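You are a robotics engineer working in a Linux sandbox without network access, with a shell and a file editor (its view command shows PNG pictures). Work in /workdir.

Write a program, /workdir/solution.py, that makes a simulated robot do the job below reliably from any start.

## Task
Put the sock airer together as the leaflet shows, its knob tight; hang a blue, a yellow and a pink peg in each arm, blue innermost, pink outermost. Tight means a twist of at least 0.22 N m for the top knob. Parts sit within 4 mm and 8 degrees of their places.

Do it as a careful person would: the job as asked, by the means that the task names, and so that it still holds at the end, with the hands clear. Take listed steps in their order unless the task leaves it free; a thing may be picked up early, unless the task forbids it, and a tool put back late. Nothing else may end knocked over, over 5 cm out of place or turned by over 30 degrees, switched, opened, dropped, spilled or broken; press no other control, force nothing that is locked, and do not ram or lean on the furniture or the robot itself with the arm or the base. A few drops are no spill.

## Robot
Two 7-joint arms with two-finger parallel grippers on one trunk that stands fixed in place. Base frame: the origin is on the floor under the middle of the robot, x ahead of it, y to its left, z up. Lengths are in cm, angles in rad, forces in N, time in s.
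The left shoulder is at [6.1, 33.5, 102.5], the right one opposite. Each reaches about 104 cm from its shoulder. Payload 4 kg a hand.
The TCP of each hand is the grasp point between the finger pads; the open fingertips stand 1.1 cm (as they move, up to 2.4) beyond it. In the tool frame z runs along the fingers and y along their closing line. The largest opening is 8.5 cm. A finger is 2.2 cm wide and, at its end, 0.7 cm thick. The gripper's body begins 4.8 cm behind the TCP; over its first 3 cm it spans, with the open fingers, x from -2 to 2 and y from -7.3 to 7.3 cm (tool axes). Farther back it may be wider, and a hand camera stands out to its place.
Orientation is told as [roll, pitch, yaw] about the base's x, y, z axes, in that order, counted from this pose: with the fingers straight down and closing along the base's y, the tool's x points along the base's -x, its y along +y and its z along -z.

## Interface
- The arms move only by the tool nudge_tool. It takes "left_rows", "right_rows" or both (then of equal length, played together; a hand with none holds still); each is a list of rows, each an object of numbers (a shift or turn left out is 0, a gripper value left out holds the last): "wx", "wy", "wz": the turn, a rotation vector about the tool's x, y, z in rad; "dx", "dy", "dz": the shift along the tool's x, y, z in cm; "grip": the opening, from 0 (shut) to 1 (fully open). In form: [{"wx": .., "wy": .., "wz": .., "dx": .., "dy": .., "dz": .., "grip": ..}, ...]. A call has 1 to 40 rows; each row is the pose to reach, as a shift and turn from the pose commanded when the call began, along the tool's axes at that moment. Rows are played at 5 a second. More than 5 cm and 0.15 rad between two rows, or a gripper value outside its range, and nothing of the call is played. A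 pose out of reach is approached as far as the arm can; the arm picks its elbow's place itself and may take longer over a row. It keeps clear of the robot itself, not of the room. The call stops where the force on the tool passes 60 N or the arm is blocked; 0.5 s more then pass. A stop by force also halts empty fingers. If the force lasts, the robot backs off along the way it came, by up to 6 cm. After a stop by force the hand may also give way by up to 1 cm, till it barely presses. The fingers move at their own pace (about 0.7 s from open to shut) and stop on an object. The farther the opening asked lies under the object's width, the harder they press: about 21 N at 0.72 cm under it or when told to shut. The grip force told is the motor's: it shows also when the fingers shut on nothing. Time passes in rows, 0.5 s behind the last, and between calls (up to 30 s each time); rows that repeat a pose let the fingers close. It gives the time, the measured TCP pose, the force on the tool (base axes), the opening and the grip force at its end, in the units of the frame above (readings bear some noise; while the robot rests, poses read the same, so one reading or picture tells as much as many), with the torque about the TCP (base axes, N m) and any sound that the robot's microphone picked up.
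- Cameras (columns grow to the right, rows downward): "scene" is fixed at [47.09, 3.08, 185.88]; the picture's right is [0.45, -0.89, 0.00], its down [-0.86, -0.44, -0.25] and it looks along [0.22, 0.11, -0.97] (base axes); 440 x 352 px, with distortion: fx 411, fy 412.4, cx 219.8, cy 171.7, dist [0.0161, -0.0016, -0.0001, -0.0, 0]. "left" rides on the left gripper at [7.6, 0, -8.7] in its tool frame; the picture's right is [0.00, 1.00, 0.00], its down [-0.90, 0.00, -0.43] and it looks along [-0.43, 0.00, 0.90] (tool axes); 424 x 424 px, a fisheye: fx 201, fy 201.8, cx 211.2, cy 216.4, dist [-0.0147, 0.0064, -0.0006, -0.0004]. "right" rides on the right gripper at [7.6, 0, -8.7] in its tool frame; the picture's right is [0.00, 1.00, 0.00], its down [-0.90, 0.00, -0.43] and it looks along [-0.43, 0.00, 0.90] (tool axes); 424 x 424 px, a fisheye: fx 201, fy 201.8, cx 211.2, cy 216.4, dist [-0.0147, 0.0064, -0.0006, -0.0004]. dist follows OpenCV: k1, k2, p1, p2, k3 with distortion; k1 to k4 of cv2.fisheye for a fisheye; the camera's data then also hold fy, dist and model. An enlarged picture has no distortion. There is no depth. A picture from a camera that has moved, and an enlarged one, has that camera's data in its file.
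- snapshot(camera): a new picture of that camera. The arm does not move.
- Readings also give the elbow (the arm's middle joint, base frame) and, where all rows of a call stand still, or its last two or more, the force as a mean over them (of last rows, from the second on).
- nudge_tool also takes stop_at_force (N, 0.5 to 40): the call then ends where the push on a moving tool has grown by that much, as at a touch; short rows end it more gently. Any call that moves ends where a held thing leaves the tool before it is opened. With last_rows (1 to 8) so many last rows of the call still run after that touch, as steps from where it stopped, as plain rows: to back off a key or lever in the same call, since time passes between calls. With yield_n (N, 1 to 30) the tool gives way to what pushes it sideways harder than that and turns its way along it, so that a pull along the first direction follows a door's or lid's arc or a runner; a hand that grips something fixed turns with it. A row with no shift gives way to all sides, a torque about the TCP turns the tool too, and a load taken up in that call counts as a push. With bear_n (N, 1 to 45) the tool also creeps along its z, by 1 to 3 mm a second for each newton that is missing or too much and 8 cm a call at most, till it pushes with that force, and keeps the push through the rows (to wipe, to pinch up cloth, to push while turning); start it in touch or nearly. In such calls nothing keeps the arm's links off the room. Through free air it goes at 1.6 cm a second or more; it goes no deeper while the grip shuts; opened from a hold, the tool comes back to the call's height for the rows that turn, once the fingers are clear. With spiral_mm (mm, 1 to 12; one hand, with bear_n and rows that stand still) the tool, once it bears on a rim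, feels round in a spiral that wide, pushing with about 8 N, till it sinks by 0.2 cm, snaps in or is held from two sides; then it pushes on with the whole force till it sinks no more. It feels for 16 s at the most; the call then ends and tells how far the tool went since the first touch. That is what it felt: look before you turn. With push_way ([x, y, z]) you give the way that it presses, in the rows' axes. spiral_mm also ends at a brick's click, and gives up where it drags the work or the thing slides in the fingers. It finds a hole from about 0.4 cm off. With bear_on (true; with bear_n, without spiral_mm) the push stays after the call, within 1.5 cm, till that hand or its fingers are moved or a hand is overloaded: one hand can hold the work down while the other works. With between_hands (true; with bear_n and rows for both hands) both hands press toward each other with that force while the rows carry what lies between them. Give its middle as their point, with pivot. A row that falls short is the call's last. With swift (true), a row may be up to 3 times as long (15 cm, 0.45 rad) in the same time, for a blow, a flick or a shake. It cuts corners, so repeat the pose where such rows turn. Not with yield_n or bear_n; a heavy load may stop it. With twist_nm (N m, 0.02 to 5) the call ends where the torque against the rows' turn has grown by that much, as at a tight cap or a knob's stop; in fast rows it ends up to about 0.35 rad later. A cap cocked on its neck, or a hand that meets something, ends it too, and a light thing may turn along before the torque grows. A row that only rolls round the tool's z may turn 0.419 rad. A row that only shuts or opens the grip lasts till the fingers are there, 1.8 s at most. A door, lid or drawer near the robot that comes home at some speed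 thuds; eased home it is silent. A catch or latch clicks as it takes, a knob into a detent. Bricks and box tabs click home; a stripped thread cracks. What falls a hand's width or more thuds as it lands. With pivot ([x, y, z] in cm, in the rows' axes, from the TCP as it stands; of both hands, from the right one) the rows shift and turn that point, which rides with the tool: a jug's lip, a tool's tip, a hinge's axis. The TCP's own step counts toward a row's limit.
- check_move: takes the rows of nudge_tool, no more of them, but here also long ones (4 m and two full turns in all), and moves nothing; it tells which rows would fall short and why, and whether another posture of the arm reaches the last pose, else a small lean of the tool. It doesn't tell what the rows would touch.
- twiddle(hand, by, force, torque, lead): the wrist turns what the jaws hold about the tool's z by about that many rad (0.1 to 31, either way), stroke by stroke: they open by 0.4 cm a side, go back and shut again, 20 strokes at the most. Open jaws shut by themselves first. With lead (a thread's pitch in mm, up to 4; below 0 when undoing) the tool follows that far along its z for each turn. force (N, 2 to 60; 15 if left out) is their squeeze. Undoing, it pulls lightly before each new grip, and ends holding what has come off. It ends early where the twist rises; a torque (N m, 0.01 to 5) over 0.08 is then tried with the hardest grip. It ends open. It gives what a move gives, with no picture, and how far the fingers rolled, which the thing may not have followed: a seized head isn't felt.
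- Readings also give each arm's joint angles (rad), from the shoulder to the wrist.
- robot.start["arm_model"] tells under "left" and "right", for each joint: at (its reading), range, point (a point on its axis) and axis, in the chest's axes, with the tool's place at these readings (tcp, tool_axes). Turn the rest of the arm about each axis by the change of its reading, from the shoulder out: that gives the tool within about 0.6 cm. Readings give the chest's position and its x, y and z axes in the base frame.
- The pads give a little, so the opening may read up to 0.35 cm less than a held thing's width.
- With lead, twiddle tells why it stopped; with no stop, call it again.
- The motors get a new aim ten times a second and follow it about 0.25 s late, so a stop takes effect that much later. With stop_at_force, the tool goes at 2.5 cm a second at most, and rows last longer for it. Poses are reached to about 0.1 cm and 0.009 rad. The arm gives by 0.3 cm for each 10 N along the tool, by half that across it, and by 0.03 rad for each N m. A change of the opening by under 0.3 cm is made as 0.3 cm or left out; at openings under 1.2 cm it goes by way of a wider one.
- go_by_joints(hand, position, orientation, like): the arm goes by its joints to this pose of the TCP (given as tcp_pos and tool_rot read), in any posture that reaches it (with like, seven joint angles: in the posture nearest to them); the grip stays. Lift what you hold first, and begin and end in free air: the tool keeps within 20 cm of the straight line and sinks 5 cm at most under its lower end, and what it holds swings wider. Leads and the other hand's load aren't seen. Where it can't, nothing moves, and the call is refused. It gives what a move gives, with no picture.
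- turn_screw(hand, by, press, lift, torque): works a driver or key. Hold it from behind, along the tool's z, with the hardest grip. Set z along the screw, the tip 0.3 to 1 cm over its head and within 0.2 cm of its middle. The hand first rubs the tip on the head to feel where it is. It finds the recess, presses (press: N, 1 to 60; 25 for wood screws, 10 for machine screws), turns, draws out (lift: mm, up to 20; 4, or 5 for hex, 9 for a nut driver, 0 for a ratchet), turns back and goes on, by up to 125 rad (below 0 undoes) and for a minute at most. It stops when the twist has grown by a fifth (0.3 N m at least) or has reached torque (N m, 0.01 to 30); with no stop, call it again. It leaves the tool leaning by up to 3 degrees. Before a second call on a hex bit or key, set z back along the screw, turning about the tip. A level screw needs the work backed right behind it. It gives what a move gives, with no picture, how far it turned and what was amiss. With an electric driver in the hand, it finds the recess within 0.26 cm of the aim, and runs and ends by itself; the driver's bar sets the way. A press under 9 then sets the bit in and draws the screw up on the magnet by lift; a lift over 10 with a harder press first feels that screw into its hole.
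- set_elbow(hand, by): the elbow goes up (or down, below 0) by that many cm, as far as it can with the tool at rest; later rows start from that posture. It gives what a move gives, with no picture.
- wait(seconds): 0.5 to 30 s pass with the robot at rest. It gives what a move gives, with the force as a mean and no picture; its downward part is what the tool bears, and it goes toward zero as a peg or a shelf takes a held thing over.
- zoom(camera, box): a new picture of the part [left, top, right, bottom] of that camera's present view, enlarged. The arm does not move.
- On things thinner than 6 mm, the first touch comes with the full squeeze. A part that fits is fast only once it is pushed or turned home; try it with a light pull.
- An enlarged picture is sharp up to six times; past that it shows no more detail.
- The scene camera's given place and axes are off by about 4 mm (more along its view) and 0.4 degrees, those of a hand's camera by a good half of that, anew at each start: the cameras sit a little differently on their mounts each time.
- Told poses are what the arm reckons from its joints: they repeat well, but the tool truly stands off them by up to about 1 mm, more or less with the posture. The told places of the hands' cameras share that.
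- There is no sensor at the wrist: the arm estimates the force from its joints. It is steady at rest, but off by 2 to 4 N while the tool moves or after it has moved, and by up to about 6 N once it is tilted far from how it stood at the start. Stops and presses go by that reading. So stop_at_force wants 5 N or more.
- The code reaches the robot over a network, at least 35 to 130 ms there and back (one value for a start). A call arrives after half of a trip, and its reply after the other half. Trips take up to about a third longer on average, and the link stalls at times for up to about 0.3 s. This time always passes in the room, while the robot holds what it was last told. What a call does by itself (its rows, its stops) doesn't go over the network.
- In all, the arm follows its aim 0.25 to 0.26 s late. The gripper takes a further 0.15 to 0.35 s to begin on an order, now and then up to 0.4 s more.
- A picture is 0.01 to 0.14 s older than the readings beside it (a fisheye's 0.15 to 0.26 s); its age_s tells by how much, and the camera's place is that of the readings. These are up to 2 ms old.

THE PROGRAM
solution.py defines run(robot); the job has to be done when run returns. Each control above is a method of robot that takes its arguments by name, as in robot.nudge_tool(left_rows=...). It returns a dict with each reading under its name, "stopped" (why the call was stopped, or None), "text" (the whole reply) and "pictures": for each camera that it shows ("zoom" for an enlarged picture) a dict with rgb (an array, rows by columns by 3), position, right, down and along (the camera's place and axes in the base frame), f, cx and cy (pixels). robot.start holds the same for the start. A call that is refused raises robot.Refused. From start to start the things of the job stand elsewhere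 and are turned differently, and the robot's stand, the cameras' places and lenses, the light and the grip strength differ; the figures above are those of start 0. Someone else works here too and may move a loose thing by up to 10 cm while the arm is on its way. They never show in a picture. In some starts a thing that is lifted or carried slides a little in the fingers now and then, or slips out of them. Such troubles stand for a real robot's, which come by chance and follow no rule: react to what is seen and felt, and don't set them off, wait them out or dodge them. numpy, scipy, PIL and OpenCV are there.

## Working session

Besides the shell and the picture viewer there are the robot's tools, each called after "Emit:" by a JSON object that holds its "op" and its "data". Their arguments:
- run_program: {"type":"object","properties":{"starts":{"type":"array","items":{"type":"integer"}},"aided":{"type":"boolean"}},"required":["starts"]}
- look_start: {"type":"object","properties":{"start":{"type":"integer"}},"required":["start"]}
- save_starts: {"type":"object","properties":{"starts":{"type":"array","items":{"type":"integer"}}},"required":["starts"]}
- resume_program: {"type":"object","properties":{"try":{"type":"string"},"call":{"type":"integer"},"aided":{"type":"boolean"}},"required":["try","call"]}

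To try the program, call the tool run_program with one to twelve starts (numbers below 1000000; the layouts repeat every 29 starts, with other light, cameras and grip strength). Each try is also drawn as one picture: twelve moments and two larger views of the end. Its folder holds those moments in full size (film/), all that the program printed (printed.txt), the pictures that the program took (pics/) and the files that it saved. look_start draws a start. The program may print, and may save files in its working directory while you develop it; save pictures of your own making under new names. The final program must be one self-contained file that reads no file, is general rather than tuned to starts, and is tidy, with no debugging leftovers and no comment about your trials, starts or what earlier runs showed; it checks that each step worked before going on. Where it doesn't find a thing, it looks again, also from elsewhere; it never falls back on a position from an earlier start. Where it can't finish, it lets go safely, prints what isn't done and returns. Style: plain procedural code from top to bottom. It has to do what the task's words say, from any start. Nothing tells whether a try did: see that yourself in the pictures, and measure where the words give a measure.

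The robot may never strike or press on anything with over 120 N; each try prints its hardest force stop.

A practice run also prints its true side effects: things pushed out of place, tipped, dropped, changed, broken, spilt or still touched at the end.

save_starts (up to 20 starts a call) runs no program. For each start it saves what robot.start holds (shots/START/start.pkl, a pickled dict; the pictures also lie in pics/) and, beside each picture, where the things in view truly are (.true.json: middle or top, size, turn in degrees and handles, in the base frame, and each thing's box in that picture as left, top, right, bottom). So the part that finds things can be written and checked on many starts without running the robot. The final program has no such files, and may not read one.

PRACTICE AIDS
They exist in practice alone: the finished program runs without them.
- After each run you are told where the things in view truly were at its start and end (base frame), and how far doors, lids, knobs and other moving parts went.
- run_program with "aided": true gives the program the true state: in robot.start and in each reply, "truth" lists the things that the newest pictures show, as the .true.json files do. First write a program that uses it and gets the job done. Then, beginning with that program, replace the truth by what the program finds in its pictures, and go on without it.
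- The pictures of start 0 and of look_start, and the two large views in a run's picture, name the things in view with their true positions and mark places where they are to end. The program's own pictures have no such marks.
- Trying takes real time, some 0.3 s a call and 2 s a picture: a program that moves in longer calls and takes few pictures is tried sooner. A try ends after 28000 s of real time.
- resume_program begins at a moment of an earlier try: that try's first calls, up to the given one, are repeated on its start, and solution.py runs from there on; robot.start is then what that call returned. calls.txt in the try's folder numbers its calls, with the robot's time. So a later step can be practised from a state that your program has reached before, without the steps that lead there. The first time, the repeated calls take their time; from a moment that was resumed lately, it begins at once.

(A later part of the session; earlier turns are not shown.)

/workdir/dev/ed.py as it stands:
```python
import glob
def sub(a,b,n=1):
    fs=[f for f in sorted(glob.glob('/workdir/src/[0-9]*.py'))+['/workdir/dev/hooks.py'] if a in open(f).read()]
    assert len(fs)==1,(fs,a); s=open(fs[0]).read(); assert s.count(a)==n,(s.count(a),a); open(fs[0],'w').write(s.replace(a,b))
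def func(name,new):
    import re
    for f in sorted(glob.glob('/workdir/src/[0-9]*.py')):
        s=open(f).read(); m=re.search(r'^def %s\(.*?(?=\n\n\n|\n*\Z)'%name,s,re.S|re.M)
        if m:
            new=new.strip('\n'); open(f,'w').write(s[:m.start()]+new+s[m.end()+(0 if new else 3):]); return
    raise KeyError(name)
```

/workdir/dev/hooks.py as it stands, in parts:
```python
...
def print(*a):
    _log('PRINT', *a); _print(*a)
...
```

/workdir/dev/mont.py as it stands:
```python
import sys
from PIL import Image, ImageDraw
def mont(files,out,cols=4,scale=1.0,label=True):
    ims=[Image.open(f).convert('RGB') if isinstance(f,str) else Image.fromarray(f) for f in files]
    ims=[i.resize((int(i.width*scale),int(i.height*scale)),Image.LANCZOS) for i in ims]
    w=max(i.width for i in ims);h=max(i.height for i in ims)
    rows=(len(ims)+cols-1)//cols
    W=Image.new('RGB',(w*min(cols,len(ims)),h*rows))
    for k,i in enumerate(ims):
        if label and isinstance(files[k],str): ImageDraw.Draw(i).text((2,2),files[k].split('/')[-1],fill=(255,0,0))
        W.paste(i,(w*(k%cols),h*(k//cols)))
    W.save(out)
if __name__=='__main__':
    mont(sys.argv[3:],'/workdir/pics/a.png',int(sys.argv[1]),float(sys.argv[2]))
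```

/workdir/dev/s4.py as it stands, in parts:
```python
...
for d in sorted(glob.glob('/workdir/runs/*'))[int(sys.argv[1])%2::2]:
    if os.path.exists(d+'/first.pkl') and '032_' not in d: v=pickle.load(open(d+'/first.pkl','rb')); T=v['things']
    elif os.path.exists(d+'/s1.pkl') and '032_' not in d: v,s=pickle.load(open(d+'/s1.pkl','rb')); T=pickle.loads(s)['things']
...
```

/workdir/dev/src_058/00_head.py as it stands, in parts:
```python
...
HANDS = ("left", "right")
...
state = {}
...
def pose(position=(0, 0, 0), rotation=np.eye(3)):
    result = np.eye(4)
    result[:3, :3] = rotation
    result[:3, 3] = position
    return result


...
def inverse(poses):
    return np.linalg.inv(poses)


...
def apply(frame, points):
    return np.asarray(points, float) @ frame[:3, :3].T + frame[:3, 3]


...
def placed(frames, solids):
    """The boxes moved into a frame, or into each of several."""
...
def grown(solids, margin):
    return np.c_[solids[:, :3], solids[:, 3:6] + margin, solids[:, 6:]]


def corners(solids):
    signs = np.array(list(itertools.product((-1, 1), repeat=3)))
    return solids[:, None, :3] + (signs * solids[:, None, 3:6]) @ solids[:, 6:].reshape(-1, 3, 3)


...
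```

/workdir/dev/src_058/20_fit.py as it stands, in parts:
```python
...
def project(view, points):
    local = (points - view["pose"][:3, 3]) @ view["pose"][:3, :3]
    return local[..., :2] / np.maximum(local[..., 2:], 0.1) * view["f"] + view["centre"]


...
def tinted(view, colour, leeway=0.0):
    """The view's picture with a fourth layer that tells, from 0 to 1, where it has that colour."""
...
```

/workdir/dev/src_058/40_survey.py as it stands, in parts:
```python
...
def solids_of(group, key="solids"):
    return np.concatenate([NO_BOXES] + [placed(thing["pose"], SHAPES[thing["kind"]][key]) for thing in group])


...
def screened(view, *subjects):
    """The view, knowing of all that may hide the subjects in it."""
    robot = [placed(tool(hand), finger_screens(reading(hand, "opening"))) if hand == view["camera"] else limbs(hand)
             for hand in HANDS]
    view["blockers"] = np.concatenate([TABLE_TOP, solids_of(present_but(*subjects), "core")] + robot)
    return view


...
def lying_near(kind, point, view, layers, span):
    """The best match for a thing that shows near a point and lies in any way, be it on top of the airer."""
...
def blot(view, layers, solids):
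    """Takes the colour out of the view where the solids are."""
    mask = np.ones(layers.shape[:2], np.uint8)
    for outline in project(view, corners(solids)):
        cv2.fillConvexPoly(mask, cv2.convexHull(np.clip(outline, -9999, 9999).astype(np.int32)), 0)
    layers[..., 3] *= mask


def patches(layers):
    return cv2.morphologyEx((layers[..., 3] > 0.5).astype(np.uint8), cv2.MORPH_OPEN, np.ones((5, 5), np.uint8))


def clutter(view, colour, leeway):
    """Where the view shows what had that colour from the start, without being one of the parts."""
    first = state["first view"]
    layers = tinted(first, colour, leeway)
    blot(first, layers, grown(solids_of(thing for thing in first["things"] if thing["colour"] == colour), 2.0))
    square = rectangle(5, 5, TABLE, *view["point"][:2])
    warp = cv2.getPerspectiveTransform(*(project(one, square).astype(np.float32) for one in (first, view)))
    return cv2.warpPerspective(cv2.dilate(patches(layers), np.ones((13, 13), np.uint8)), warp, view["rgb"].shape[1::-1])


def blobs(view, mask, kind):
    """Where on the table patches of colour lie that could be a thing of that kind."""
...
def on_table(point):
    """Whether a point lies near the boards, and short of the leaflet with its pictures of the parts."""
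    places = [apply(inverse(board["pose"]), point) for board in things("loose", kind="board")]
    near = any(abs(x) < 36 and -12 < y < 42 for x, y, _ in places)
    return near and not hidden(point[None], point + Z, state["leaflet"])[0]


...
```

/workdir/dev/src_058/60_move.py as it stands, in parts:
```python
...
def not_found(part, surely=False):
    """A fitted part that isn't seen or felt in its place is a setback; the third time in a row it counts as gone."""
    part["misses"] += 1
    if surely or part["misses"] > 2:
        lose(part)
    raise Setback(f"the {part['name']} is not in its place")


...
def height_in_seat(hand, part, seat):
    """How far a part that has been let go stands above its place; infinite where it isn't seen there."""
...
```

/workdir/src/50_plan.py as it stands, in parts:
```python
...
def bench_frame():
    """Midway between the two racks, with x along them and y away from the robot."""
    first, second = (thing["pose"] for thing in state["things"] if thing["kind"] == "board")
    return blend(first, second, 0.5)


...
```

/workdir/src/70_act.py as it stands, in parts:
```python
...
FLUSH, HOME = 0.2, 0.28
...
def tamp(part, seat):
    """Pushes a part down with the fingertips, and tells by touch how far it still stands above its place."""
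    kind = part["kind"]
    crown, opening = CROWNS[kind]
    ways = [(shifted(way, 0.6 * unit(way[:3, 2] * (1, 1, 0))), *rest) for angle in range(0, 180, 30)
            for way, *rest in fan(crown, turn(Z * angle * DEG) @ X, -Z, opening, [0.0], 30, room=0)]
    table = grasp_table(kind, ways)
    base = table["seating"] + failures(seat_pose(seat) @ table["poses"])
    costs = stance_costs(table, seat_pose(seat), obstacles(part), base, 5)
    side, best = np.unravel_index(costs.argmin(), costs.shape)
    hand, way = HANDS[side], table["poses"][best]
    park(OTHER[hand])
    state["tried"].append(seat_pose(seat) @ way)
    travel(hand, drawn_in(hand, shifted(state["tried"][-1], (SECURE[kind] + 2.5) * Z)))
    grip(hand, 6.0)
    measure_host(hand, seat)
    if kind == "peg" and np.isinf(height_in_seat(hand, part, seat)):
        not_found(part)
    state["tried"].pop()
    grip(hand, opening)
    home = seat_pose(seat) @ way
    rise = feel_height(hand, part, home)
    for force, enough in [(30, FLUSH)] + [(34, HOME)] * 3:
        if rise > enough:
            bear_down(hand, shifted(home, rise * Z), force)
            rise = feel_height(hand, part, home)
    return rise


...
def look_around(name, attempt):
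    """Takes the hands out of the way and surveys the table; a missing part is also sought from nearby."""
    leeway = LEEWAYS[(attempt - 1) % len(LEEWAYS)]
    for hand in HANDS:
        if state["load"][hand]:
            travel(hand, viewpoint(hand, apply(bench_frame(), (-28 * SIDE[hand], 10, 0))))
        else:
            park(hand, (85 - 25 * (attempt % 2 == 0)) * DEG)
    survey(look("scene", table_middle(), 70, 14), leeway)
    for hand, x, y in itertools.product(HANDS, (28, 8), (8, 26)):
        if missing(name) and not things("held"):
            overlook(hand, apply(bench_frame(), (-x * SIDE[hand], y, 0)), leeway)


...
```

```bash
cd /workdir; ls runs/059_start365 | head -40 | tr '\n' ' '; echo; grep -n "ALIGN\|PRINT\|knob\|survey\|foot" runs/059_start365/log.txt | cut -c1-170 | head -70; cat dev/v.py
```

```text
calls.txt film film.png first.pkl log.txt pics printed.txt s1.jpg s100.jpg s100.pkl s101.jpg s101.pkl s102.jpg s102.pkl s103.jpg s11.jpg s2.jpg s3.jpg s73.jpg s73.pkl s74.jpg s74.pkl s75.jpg s75.pkl s76.jpg s78.jpg s80.jpg s80.pkl s81.jpg s84.jpg s84.pkl s85.jpg s87.jpg s89.jpg s89.pkl s90.jpg s93.jpg s93.pkl s94.jpg s96.jpg 
3:  30     19 survey s1 scene cpu 29 missing []
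4:  34     58   ALIGN left 0.71 [-0.07 -0.03  0.45] [ 0.01 -0.   -0.01]
5:  41     61 survey s2 left cpu 5 missing []
6:  47     79   ALIGN right 0.75 [0.34 0.13 0.03] [-0.03  0.03 -0.08]
7:  54     82 survey s3 right cpu 11 missing []
8:  54     82   ALIGN scene 0.71 [0.06 0.03 0.21] [ 0.34  0.04 -0.2 ]
9:  54     82 STEP 0 foot 1 real 164 cpu 63
18:  71    129   v7 host left q0.45 e2.7 foot#2 [65.61 19.43 74.6 ] y-48.9 t0.2
26:  79    139   v10 host left q0.32 e1.3 foot#2 [65.64 19.46 74.6 ] y-48.4 t0.0
27:  79    139 PRINT Trying again: the foot is not in its place.
28: 107    145 survey s11 scene cpu 15 missing []
35: 113    171   v12 host left q0.68 e7.9 foot#2 [65.05 18.97 74.6 ] y-49.2 t0.2
42: 122    184   v15 host left q0.68 e7.3 foot#2 [65.03 18.93 74.6 ] y-48.5 t0.2
56: 143    226   v20 host right q0.83 e9.4 foot#2 [65.16 19.07 74.59] y-47.7 t0.5
66: 156    245   v25 host right q0.85 e15.0 foot#2 [65.19 19.04 74.56] y-47.4 t0.1
172: 293    474 STEP 8 knob 1 real 787 cpu 125
173: 293    474 way knob right cost 2.7  g124 at [ 0.85 -0.23  2.55] z [-0.48  0.13 -0.87] y [0.26 0.97 0.  ] hold 0.1
174: 300    491   v72 loose right q0.18 e-1.6 knob#21 [ 84.6  -16.81  72.9 ] y-144.6 t0.0
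175: 300    491 PRINT Trying again: the knob is not where it was.
176: 328    501 survey s73 scene cpu 10 missing ['knob']
177: 336    522 survey s74 left cpu 5 missing ['knob']
178: 343    530 survey s75 left cpu 4 missing ['knob']
179: 350    538 survey s76 left cpu 7 missing []
180: 350    538 STEP 9 knob 1 real 894 cpu 158
181: 350    538 way knob left cost 2.2  g259 at [0.32 1.21 2.41] z [-0.18 -0.68 -0.71] y [ 0.97 -0.26 -0.  ] hold 0.1
182: 355    553   v77 loose left q0.37 e0.0 knob#21 [56.52 35.64 92.59] y-4.7 t88.0
183: 355    553 PRINT Trying again: the knob is not where it was.
184: 385    566 survey s78 scene cpu 14 missing []
185: 385    566 STEP 10 knob 1 real 950 cpu 178
186: 385    566 way knob left cost 3.5  g216 at [1.08 1.08 2.15] z [-0.61 -0.61 -0.5 ] y [-0.71  0.71  0.  ] hold 0.1
187: 391    592   v79 loose left q0.35 e0.9 knob#21 [63.68 22.47 91.78] y131.2 t90.0
188: 391    592 PRINT Trying again: the knob is not where it was.
189: 419    603 survey s80 scene cpu 10 missing ['knob']
190: 427    623 survey s81 left cpu 5 missing []
191: 427    623 STEP 11 knob 1 real 1034 cpu 200
192: 427    623 way knob left cost 2.9  g25 at [-0.4   1.48  2.15] z [ 0.22 -0.84 -0.5 ] y [-0.97 -0.26 -0.  ] hold 0.1
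193: 432    636   v82 loose left q0.66 e5.9 knob#21 [50.01 63.01 73.94] y-93.0 t90.0
194: 432    636 way knob left cost 2.8  g24 at [-0.4   1.48  2.15] z [ 0.22 -0.84 -0.5 ] y [0.97 0.26 0.  ] hold 0.1
195: 436    643   v83 loose left q0.43 e0.9 knob#21 [50.01 63.01 73.94] y-93.0 t90.0
196: 436    643 PRINT Trying again: the knob is not where it was.
197: 466    653 survey s84 scene cpu 11 missing ['knob']
198: 476    676 survey s85 left cpu 5 missing []
199: 476    676 STEP 12 knob 1 real 1117 cpu 224
200: 476    676 way knob left cost 2.2  g26 at [-0.32  1.21  2.41] z [ 0.18 -0.68 -0.71] y [0.97 0.26 0.  ] hold 0.1
201: 481    689   v86 loose left q0.38 e0.9 knob#21 [55.7  34.36 92.61] y-166.8 t89.8
202: 481    689 PRINT Trying again: the knob is not where it was.
203: 509    700 survey s87 scene cpu 12 missing []
204: 509    700 STEP 13 knob 1 real 1166 cpu 243
205: 509    700 way knob left cost 3.3  g216 at [1.08 1.08 2.15] z [-0.61 -0.61 -0.5 ] y [-0.71  0.71  0.  ] hold 0.1
206: 513    722   v88 loose left q0.35 e0.9 knob#21 [63.62 22.55 92.79] y129.6 t94.6
207: 513    722 PRINT Trying again: the knob is not where it was.
208: 543    736 survey s89 scene cpu 10 missing ['knob']
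209: 553    758 survey s90 left cpu 6 missing []
210: 553    758 STEP 14 knob 1 real 1252 cpu 266
211: 553    758 way knob left cost 3.0  g25 at [-0.4   1.48  2.15] z [ 0.22 -0.84 -0.5 ] y [-0.97 -0.26 -0.  ] hold 0.1
212: 557    772   v91 loose left q0.55 e4.4 knob#21 [54.62 37.02 93.65] y33.5 t80.6
213: 557    772 way knob left cost 2.7  g261 at [0.4  1.48 2.15] z [-0.22 -0.84 -0.5 ] y [ 0.97 -0.26 -0.  ] hold 0.1
214: 562    780   v92 loose left q0.31 e-0.5 knob#21 [54.62 37.02 93.65] y33.5 t80.6
215: 562    780 PRINT Trying again: the knob is not where it was.
216: 590    788 survey s93 scene cpu 10 missing ['knob']
217: 598    808 survey s94 left cpu 5 missing []
218: 598    808 STEP 15 knob 1 real 1327 cpu 287
219: 598    808 way knob left cost 0.5  g32 at [0.   0.   2.47] z [ 0.  0. -1.] y [0.97 0.26 0.  ] hold 0.1
220: 603    819   v95 loose left q0.42 e1.1 knob#21 [53.83 32.93 90.69] y-145.8 t0.0
221: 603    819 PRINT Trying again: the knob is not where it was.
222: 633    832 survey s96 scene cpu 14 missing []
223: 633    832 STEP 16 knob 1 real 1380 cpu 308
224: 633    832 way knob left cost 4.3  g263 at [0.44 1.65 1.78] z [-0.25 -0.93 -0.26] y [ 0.97 -0.26 -0.  ] hold 0.1
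225: 640    862   v97 loose left q0.47 e1.4 knob#21 [63.55 22.61 92.56] y130.8 t94.7
226: 640    862 PRINT Trying again: the knob is not where it was.
from lib import *
def views(run):
    out={}
    for r in pickle.load(open(f'/workdir/runs/{run}/z.pkl','rb'))['views']: out[r['n']]=r
    return out
def dec(r):
    v=dict(r['view']); v['rgb']=cv2.imdecode(v['jpg'],1).astype('f4')/.9; return v
def pic(r,s=1,W=None):
    v=dec(r); im=draw(v,[(SHAPES[r['model']] if isinstance(r['model'],str) else r['model'],r['match'][2] if W is None else W)],s); cv2.putText(im,'%d %s %.2f'%(r['n'],r['tag'],r['match'][1]),(3,14),0,.5,(0,0,255),1); return im
if __name__=='__main__':
    s=float(sys.argv[1]); ims=[]
    for a in sys.argv[2:]:
        if 'start' in a: V=views(a)
        else: ims.append(pic(V[int(a)],s))
    mont(ims,'/workdir/pics/a.png',int(1700/400/s),1)
```

```bash
cd /workdir; cp dev/solution_058.py solution.py; sed -n 227,250p runs/059_start365/log.txt | cut -c1-150; cd dev; python v.py 0.7 059_start365 7 10 72 77 79 82 83 86 91 95 97 104; cd ..; python - <<'E'
import cv2,numpy as np
a=[cv2.resize(cv2.imread(f'runs/059_start365/s{i}.jpg'),(800,800),interpolation=cv2.INTER_AREA) for i in (73,78)]
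cv2.imwrite('pics/b.png',np.hstack(a))
E
```

```text
 669    874 survey s98 scene cpu 10 missing ['knob']
 677    896 survey s99 left cpu 6 missing ['knob']
 684    906 survey s100 left cpu 4 missing ['knob']
 691    914 survey s101 left cpu 6 missing ['knob']
 698    924 survey s102 left cpu 3 missing ['knob']
 708    943 survey s103 right cpu 6 missing []
 708    943 STEP 17 knob 1 real 1531 cpu 353
 708    943 way knob right cost 2.7  g124 at [ 0.85 -0.23  2.55] z [-0.48  0.13 -0.87] y [0.26 0.97 0.  ] hold 0.1
 712    955   v104 loose right q0.31 e-0.8 knob#21 [82.21 -9.   72.94] y-143.8 t0.0
 715    961   press None left [-0.01 -0.01  0.01] F [-1.9  0.4  0. ] 
 716    961   v105 loose right q0.27 e-1.7 knob#21 [82.19 -8.99 72.94] y-143.7 t0.0
 719    966   v106 load right q0.73 e5.3 knob#21 [82.21 -9.03 75.11] y-143.7 t0.6
 719    966      moved in hand [-0.03  0.01  0.04] [-0.    0.52  0.  ] op 4.04
 719    966 way knob right cost 1.7  g0 at [ 0.85 -0.24  2.63] z [-0.47  0.13 -0.87] y [ 0.26  0.97 -0.  ] hold 0.1
 722    972   v107 host right q0.71 e9.4 hub#4 [65.13 19.   88.82] y-49.0 t0.2
 723    972   v108 load right q0.75 e5.6 knob#21 [67.49 14.69 93.34] y-109.1 t0.8
 723    972      moved in hand [-0.    0.    0.01] [ 0.   -0.44 -0.  ] op 4.04
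 726    977   v109 load right q0.76 e5.7 knob#21 [65.09 18.94 93.39] y-109.1 t0.2
 726    977      moved in hand [-0. -0. -0.] [-0.    0.03  0.  ] op 4.04
 730    984   ! nudge_tool right stopped in row 11 (right hand): the force on the tool changed by as much as was asked; the commanded pose now lies on
 730    984   press None left [-0.    0.08  1.49] F [-1.6 -0.1  1.5] off seat [-0.02  0.05  0.7 ]
 731    984   v110 load right q0.73 e5.3 knob#21 [65.11 19.05 91.42] y-109.2 t0.3
 731    984      moved in hand [ 0.  0. -0.] [-0.   -0.03  0.  ] op 4.04
 739   1003   v111 host left q0.64 e7.7 hub#4 [65.09 18.9  88.81] y-49.2 t0.1
```

View /workdir/pics/a.png

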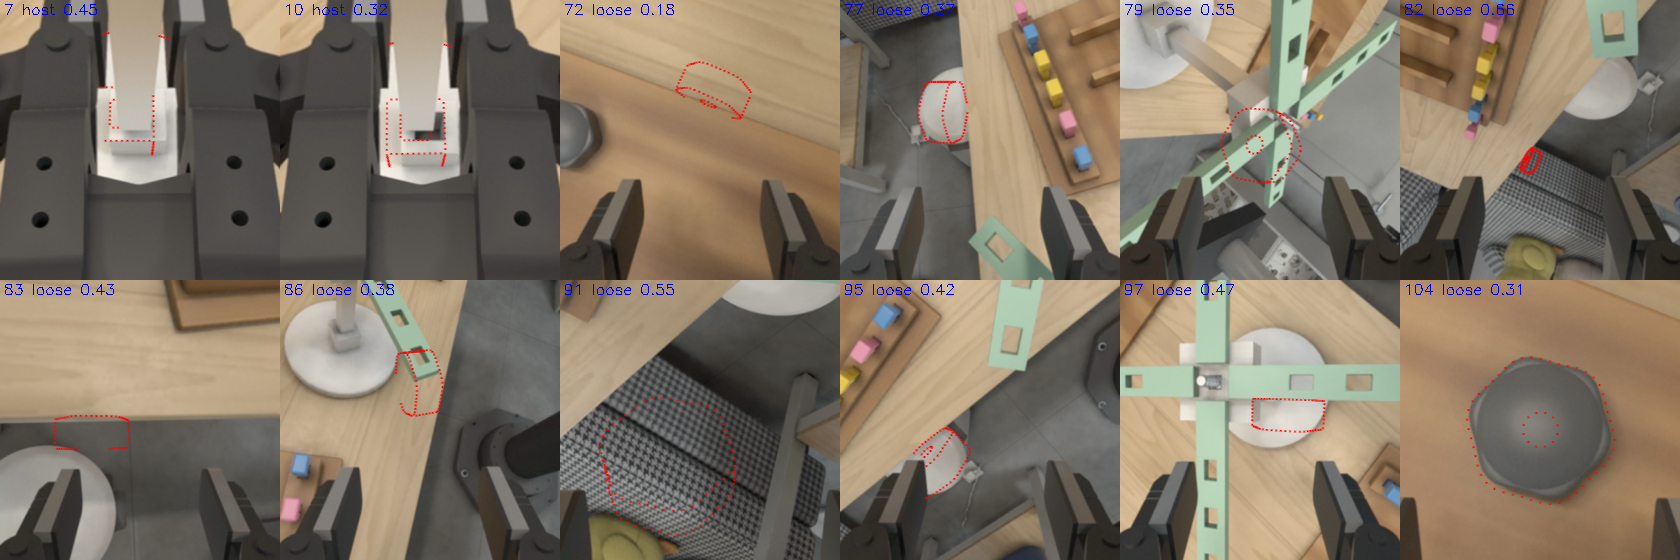

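View /workdir/pics/b.png

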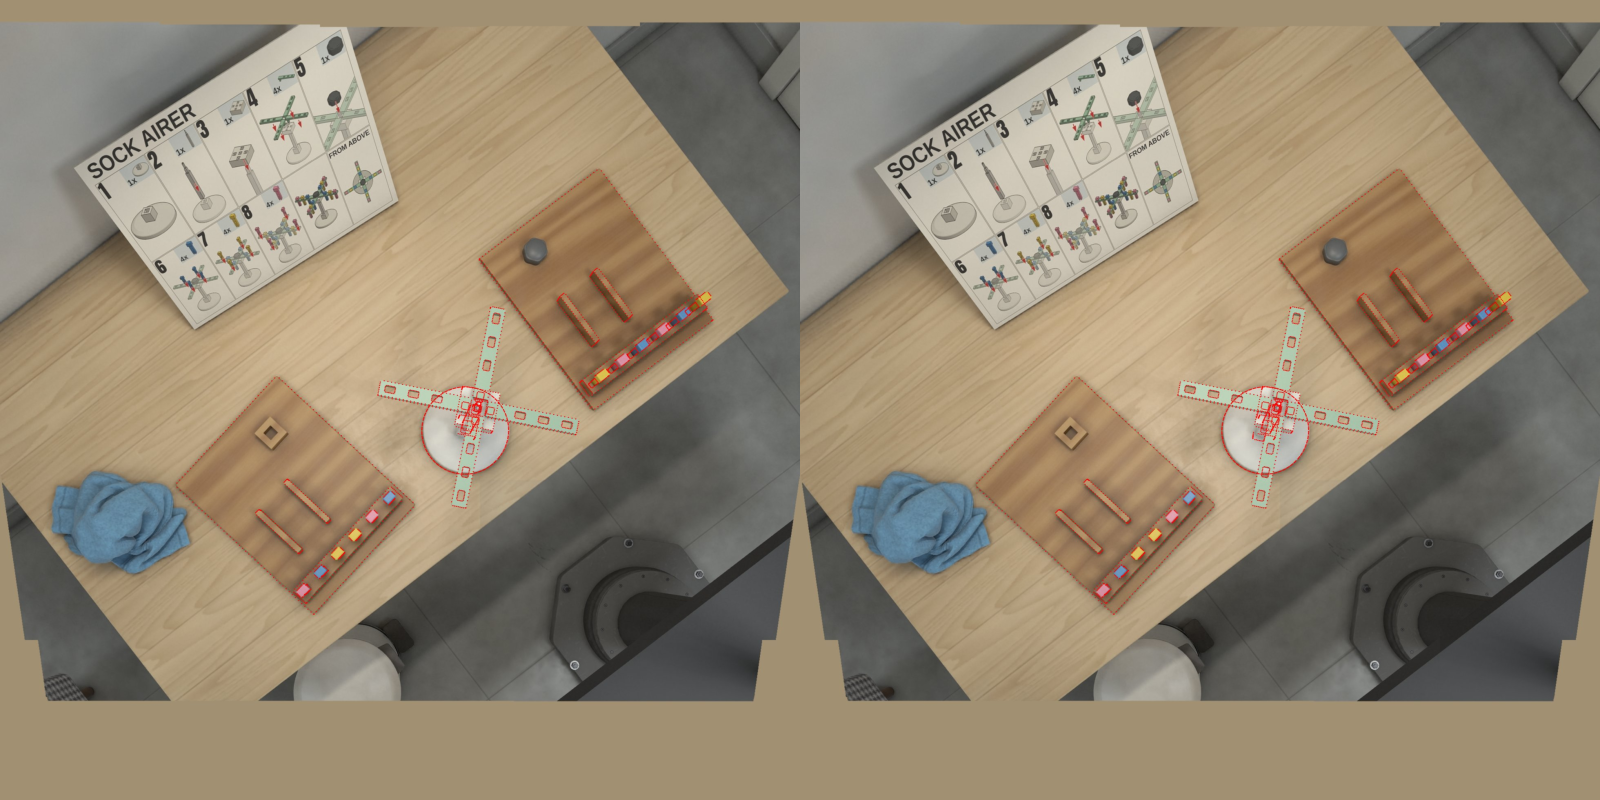

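```bash
cd /workdir/dev; cat lib.py | cut -c1-220; grep -n "_frozen" -A4 hooks.py | sed -n '/def _frozen/,+4p' | cut -c1-250; grep -n "first.pkl" hooks.py | cut -c1-250
```

```text
import glob,pickle,sys,time,json
import numpy as np
np.set_printoptions(precision=3,suppress=True,linewidth=170)
for _f in sorted(glob.glob('/workdir/src/[0-9]*.py')):
    exec(compile(open(_f).read(),_f,'exec'))
sys.path.insert(0,'/workdir/dev')
from mont import mont
def zp(n): return pickle.load(open(glob.glob(f'/workdir/runs/{n}*')[0]+'/z.pkl','rb'))
def asview(p):
    return dict(rgb=cv2.GaussianBlur(p['rgb'].astype('f4'),(0,0),0.8),raw=p['rgb'],pose=pose(p['position'],Rotation.from_matrix(np.array([p['right'],p['down'],p['along']]).T).as_matrix()),f=p['f'],centre=np.array([p['cx'
def draw(view,items,s=2,gamma=0.8):
    im=cv2.resize((255*(np.clip(view.get('raw',view['rgb']),0,255)/255.)**gamma).astype('u1'),None,fx=s,fy=s,interpolation=cv2.INTER_CUBIC)
    for k,(model,T) in enumerate(items):
        _,px,n,o,_=visible_edges(model,T,view)
        for u,oo in zip(px,o): cv2.circle(im,tuple(np.round(((u+.5)*s-.5)*16).astype(int)),int(9*s),[(255,0,0),(0,0,255),(0,255,255)][k%3],-1,cv2.LINE_AA,4)
    return im
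def tpose(t): return pose(t['centre'],turn(Z*t['yaw']*DEG))
def zs(name):
    z=pickle.load(open(f'/workdir/runs/{name}/z.pkl','rb'))
    for v in z.values(): v['rgb']=v['rgb'].astype('f4')
    return z
def u8(v): return np.clip(v['rgb'],0,255).astype('u1')
def wire(im,view,solids,s=1,col=(0,255,255),off=(0,0)):
    for c in corners(solids):
        p=((project(view,c)-off+.5)*s-.5)
        for i in range(8):
            for b in (1,2,4):
                if not i&b: cv2.line(im,tuple(np.round(p[i]*16).astype(int)),tuple(np.round(p[i|b]*16).astype(int)),col,1,cv2.LINE_AA,4)
    return im
def sub(view,c,r):
    u=project(view,np.array(c,float)); k=length(project(view,c+view['pose'][:3,0])-u); lo=np.maximum(u-r*k,0).astype(int); hi=(u+r*k).astype(int)
    return {**view,'rgb':view['rgb'][lo[1]:hi[1],lo[0]:hi[0]],'centre':view['centre']-lo}
147:def _frozen():
148-    return _pk.dumps({k: v for k, v in state.items() if k not in ('robot', 'grasps', 'lens', 'first view')})
149-@_wrap('do_step')
150-def _(g, seats):
151-    _log('STEP', len(_D['states']), seats[0]['name'], len(seats), 'real %.0f cpu %.0f' % (_tm.time() - _D['t0'], _tm.process_time()))
159:        if 'first view' in state: v = state['first view']; _pk.dump({**v, 'chroma': None, 'rgb': np.clip(v['rgb'], 0, 255).astype('u1')}, open('first.pkl', 'wb'))
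```

```bash
cd /workdir/dev; cat > k1.py <<'E'
import glob,pickle,sys
exec(open('lib.py').read())
def load(f):
    view,s=pickle.load(open(f,'rb')); state.clear(); state.update(pickle.loads(s))
    def fix(v): v['rgb']=v['rgb'].astype('f4'); v.pop('chroma',None); return v
    try: state['first view']=fix(pickle.load(open(f.rsplit('/',1)[0]+'/first.pkl','rb')))
    except Exception as e: pass
    return fix(view)
if __name__=='__main__':
  for n,lee in ((73,0),(80,-0.05),(98,-0.05)):
    view=load(f'/workdir/runs/059_start365/s{n}.pkl')
    layers=tinted(view,'dark',lee); fresh=1-clutter(view,'dark',lee)
    u=project(view,np.array([82.2,-9,74.5])).astype(int)
    print(n,'rgb',view['rgb'][u[1],u[0]],view['chroma'][u[1],u[0]],layers[u[1]-30:u[1]+30,u[0]-30:u[0]+30,3].sum()/196,fresh[u[1],u[0]])
    for point,span in blobs(view,fresh*patches(layers),'knob'):
        for L in (layers,tinted(view,'dark',0.2)):
            m=lying_near('knob',point,screened(view),L,span); print('  ',point,span,'%.2f %.1f'%(m.share,m.evidence),m.pose[:3,3],m.pose[2,2])
E
OMP_NUM_THREADS=1 OPENBLAS_NUM_THREADS=1 python k1.py; ls /workdir/runs/*/s*.pkl | wc -l
```

```text
73 rgb [86. 86. 83.] [ 0.    -0.034  4.5  ] 13.185552 1
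80 rgb [84. 85. 82.] [ 0.011 -0.023  4.489] 11.534893 1
98 rgb [86. 86. 84.] [ 0.    -0.022  4.5  ] 11.613737 1
64
```

```bash
cd /workdir/dev; cat > k2.py <<'E'
__name__='x'; exec(open('k1.py').read())
view=load(f'/workdir/runs/059_start365/s73.pkl'); lee=0
layers=tinted(view,'dark',lee); fresh=1-clutter(view,'dark',lee)
P=np.array([82.2,-9,73.9]); print(on_table(P),apply(inverse(bench_frame()),P), corners(placed(inverse(bench_frame()),state['leaflet']))[::2,:,1].min(1))
print([ (t['name'],t['pose'][:3,3]) for t in state['first view']['things'] if t['kind']=='knob'])
mask=fresh*patches(layers); print(mask.dtype)
for c in cv2.findContours(mask, cv2.RETR_LIST, cv2.CHAIN_APPROX_SIMPLE)[0]:
    if cv2.contourArea(c)>200: print(cv2.minAreaRect(c),cv2.contourArea(c)/196)
im=np.dstack([patches(layers)*255,(1-fresh)*255,mask*0]).astype('u1')
cv2.imwrite('/workdir/pics/b.png',np.hstack([cv2.resize(x,(600,600),interpolation=cv2.INTER_AREA) for x in (im,u8(state['first view'])[...,::-1])]))
E
OMP_NUM_THREADS=1 OPENBLAS_NUM_THREADS=1 python k2.py
```

```text
True [27.389 20.229  1.01 ] [50.132 50.12  48.107 46.594 44.581 43.068 42.555 45.042 50.029 50.016]
[('knob', array([ 84.648, -16.799,  72.89 ]))]
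uint8
((1311.8370361328125, 597.2691040039062), (39.65939712524414, 33.57321548461914), 34.2156982421875) 3.3035714285714284
```

View /workdir/pics/b.png

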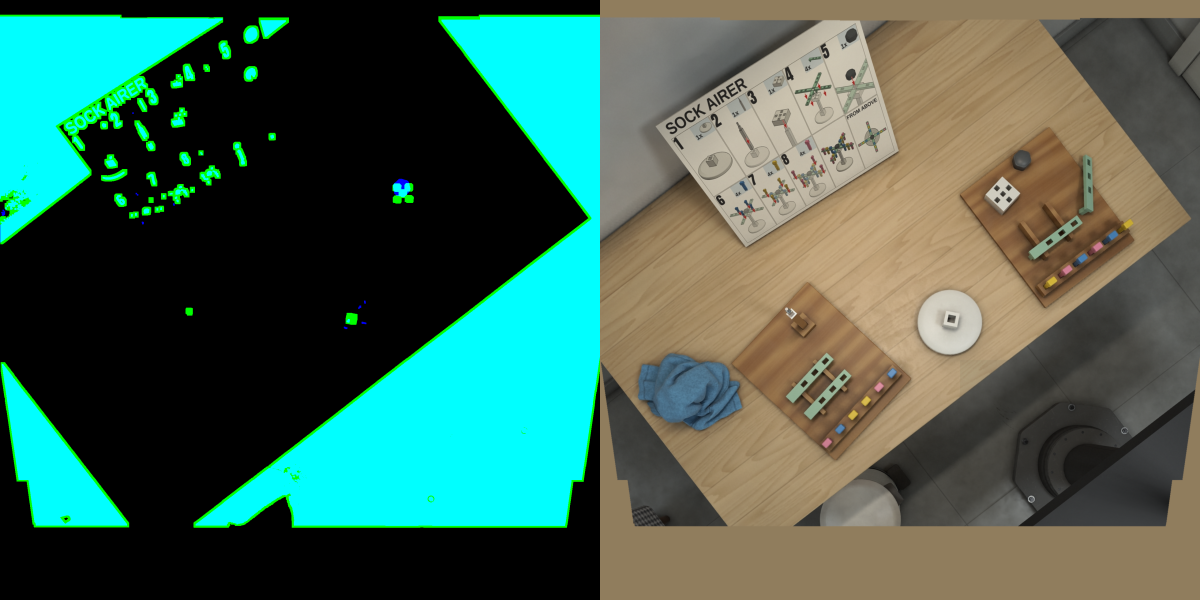

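```bash
cd /workdir; python - <<'E'
import re
T=open('runs/059_start365/log.txt').read()
for st in re.split(r'(?=^ *\d+ +\d+ STEP)',T,flags=re.M)[1:]:
    if 'pink' in st.split('\n')[0] and re.search(r'seated.*\[73\.\d+ +[89]\.',st):
        print('\n'.join(l[:150] for l in st.split('\n') if re.search('STEP|press|seated|rise|TAMP|host',l)))
E
grep -B5 "PRINT Trying" runs/059_start367/log.txt | grep -v "moved in hand" | cut -c1-170 | head -34
```

```text
1138   1778 STEP 29 pink peg 1 real 2880 cpu 408
1145   1793   press None left [-0.03  0.06  0.01] F [-2.2  1.9  3.2] 
1153   1802   v238 host left q0.77 e15.4 arm#20 [70.22 12.82 89.31] y-49.8 t0.1
1163   1814   press None left [ 0.12 -0.08  5.01] F [-0.9  0.4  5.7] off seat [ 0.1  -0.08  3.96]
1166   1821   press None left [ 0.1  -0.1   1.35] F [-0.2 -1.8  6.8] off seat [ 0.23 -0.18 -0.3 ]
1170   1826   v243 host left q0.81 e17.2 arm#20 [70.22 12.91 89.3 ] y-49.5 t0.1
1171   1826   v244 seated left q0.73 e2.8 pink peg#13 [73.6   8.97 89.48] y-49.6 t1.1
1171   1826   rise 0.39
1175   1831   v245 host left q0.67 e12.1 arm#20 [70.27 12.86 89.3 ] y-49.5 t0.1
1176   1831   v246 host left q0.67 e12.0 arm#20 [70.27 12.86 89.3 ] y-49.5 t0.1
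1177   1831   v247 seated left q0.68 e2.5 pink peg#13 [73.65  8.89 89.35] y-49.2 t2.6
1177   1831   rise 0.25
1182   1843   press None left [ 0.13 -0.12  1.26] F [-2.3  1.3  5.9] 
1183   1845   TAMP 0.08
 216    354   v56 loose right q0.89 e25.0 arm#17 [55.82 16.67 73.46] y135.1 t179.7
 216    354 way arm right cost 11.1 HANDOVER g1805 at [-6.1  -0.51 -3.56] z [0.   0.26 0.97] y [-1. -0. -0.] hold 1.8
 219    358   v57 loose right q0.65 e16.5 arm#17 [56.09 16.81 73.9 ] y135.4 t159.7
 224    366   press None left [-0.93 -0.72  0.6 ] F [ 1.2  1.4 -0.4] 
 225    366   v58 loose right q0.73 e26.1 arm#17 [55.82 16.76 73.5 ] y135.3 t179.4
 226    369 PRINT Trying again: the right hand did not get round the arm.
--
 394    772   v90 loose left q0.61 e2.6 blue peg#6 [60.04 22.71 75.9 ] y-47.0 t0.1
 398    776   v91 load left q0.59 e2.7 blue peg#6 [60.04 22.8  78.54] y-47.0 t0.2
 398    776 way blue peg left cost 0.3  g0 at [-0.01  0.01  1.32] z [ 0.01  0.   -1.  ] y [ 0. -1. -0.] hold 0.2
 399    778   ! nudge_tool left stopped in row 4 (left hand): the held thing left the tool; the commanded pose is now the measured one None  [66.48, 29.05, 90.44] F [-0.5
 399    778 PRINT Trying again: the blue peg left the left hand.
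--
 466    870   v104 loose left q0.71 e3.6 blue peg#5 [12.24 69.44 75.9 ] y-44.5 t0.0
 469    874   v105 load left q0.60 e2.9 blue peg#5 [12.23 69.43 78.64] y-44.5 t0.3
 469    874 way blue peg left cost 0.3  g0 at [-0.02 -0.02  1.35] z [-0. -0. -1.] y [-0.  1. -0.] hold 0.2
 470    878   ! nudge_tool left stopped in row 13 (left hand): the held thing left the tool; the commanded pose is now the measured one thud  [33.85, 67.5, 94.41] F [-1.6
 470    878 PRINT Trying again: the blue peg left the left hand.
--
 589   1058   v132 loose left q0.37 e0.5 blue peg#6 [67.02 29.87 73.7 ] y121.6 t80.2
 589   1058 way blue peg left cost 17.1 HANDOVER g519 at [-1.1   1.53 -2.78] z [ 0.78 -0.61 -0.16] y [-0.2  -0.   -0.98] hold 4.6
 592   1062   v133 loose left q0.36 e0.3 blue peg#6 [67.03 29.89 73.69] y126.2 t82.9
 596   1069   press None left [-0.    0.06 -0.04] F [-0.9 -2.5  3.4] 
 597   1069   v134 loose left q0.22 e-2.1 blue peg#6 [66.81 30.14 73.39] y124.5 t81.4
 600   1076 PRINT Trying again: the left hand did not get hold of the blue peg.
--
 767   1334   v176 loose left q0.76 e4.0 yellow peg#9 [15.21 66.48 75.9 ] y-44.7 t0.1
 770   1339   v177 load left q0.59 e2.7 yellow peg#9 [15.19 66.5  78.64] y-44.8 t0.4
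 770   1339 way yellow peg left cost 0.4  g0 at [ 0.01 -0.02  1.3 ] z [-0.01 -0.   -1.  ] y [-0.  1. -0.] hold 0.2
 771   1342   ! nudge_tool left stopped in row 12 (left hand): the held thing left the tool; the commanded pose is now the measured one thud  [28.66, 69.34, 91.5] F [-0.8
 771   1342 PRINT Trying again: the yellow peg left the left hand.
```

```bash
cd /workdir; python - <<'E'
import sys; sys.path.insert(0,'dev')
from ed import *
sub('''    blot(first, layers, grown(solids_of(thing for thing in first["things"] if thing["colour"] == colour), 2.0))
''','''    for part in first["things"]:
        if part["kind"] != "board":
            blot(first, layers, grown(solids_of([part]), 2.0 if part["colour"] == colour else 0.0))
''')
sub('''    for hand, x, y in itertools.product(HANDS, (28, 8), (8, 26)):
''','''    spots = collections.deque(itertools.product(HANDS, (28, 8), (8, 26)))
    spots.rotate(3 * (attempt - 1))
    for hand, x, y in spots:
''')
sub('''    """Takes the hands out of the way and surveys the table; a missing part is also sought from nearby."""''','''    """Surveys the table with the hands aside; a missing part is also sought from nearby, each time from elsewhere."""''')
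sub('''    if kind == "peg" and np.isinf(height_in_seat(hand, part, seat)):
        not_found(part)
''','''    seen = height_in_seat(hand, part, seat) if kind == "peg" else 0
    if np.isinf(seen):
        not_found(part)
''')
sub('''[(30, FLUSH)] + [(34, HOME)] * 3:''','''[(30, FLUSH if seen < FLUSH else 0)] + [(34, HOME)] * 3:''')
E
cd dev; OMP_NUM_THREADS=1 OPENBLAS_NUM_THREADS=1 python k1.py; cd ..; python - <<'E'
import glob,re,cv2,numpy as np
L=[l.split() for l in open('runs/058_start363/calls.txt') if l[0].isdigit()]
s=''.join('z' if l[3]=='zoom' else 'n' for l in L)
sv=[int(L[m.start()][0]) for m in re.finditer('z{24,}',s)]; print(sv)
fs=sorted(glob.glob('runs/058_start363/pics/*zoom*.png')); print(len(fs),s.count('z'),fs[:2])
E
```

```text
73 rgb [86. 86. 83.] [ 0.    -0.034  4.5  ] 13.185552 1
   [82.252 -9.146 73.9  ] 2.0 0.64 6.9 [82.253 -9.021 72.9  ] 0.9999999999925373
   [82.252 -9.146 73.9  ] 2.0 0.87 10.8 [82.253 -9.022 72.9  ] 0.9999999999915223
80 rgb [84. 85. 82.] [ 0.011 -0.023  4.489] 11.534893 1
   [82.321 -9.166 73.9  ] 2.0 0.78 6.8 [82.231 -8.978 72.963] 0.9999602686855132
   [82.321 -9.166 73.9  ] 2.0 0.87 10.8 [82.25  -9.017 72.91 ] 0.9999999999932009
98 rgb [86. 86. 84.] [ 0.    -0.022  4.5  ] 11.613737 1
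   [82.326 -9.176 73.9  ] 2.0 0.77 6.8 [82.233 -8.984 72.957] 0.9999830960469943
   [82.326 -9.176 73.9  ] 2.0 0.87 10.8 [82.243 -9.003 72.94 ] 0.9999999999978565
[5, 401, 639, 725, 773, 854, 889, 924, 969, 1020]
562 562 ['runs/058_start363/pics/007_zoom.png', 'runs/058_start363/pics/008_zoom.png']
```

```bash
cd /workdir; python - <<'E'
import glob,re,cv2,numpy as np
L=[l.split() for l in open('runs/058_start363/calls.txt') if l[0].isdigit()]
zc=[int(l[0]) for l in L if l[3]=='zoom']
fs=sorted(glob.glob('runs/058_start363/pics/*zoom*.png'),key=lambda f:int(re.search(r'(\d+)_zoom',f).group(1)))
sel=[(c,f) for c,f in zip(zc,fs) if 801<c<854]; print([c for c,_ in sel])
T=[]
for c,f in sel[-12:]:
    t=cv2.resize(cv2.imread(f),(250,250),interpolation=cv2.INTER_AREA); cv2.putText(t,str(c),(3,16),0,.6,(0,0,255),2); T.append(t)
while len(T)%6: T.append(T[0]*0)
cv2.imwrite('pics/b.png',np.vstack([np.hstack(T[i:i+6]) for i in range(0,len(T),6)]))
E
```

```text
[803, 808, 811, 812, 816, 817, 818, 821, 822, 827, 829, 832, 836, 840, 843, 844, 848, 849, 850]
```

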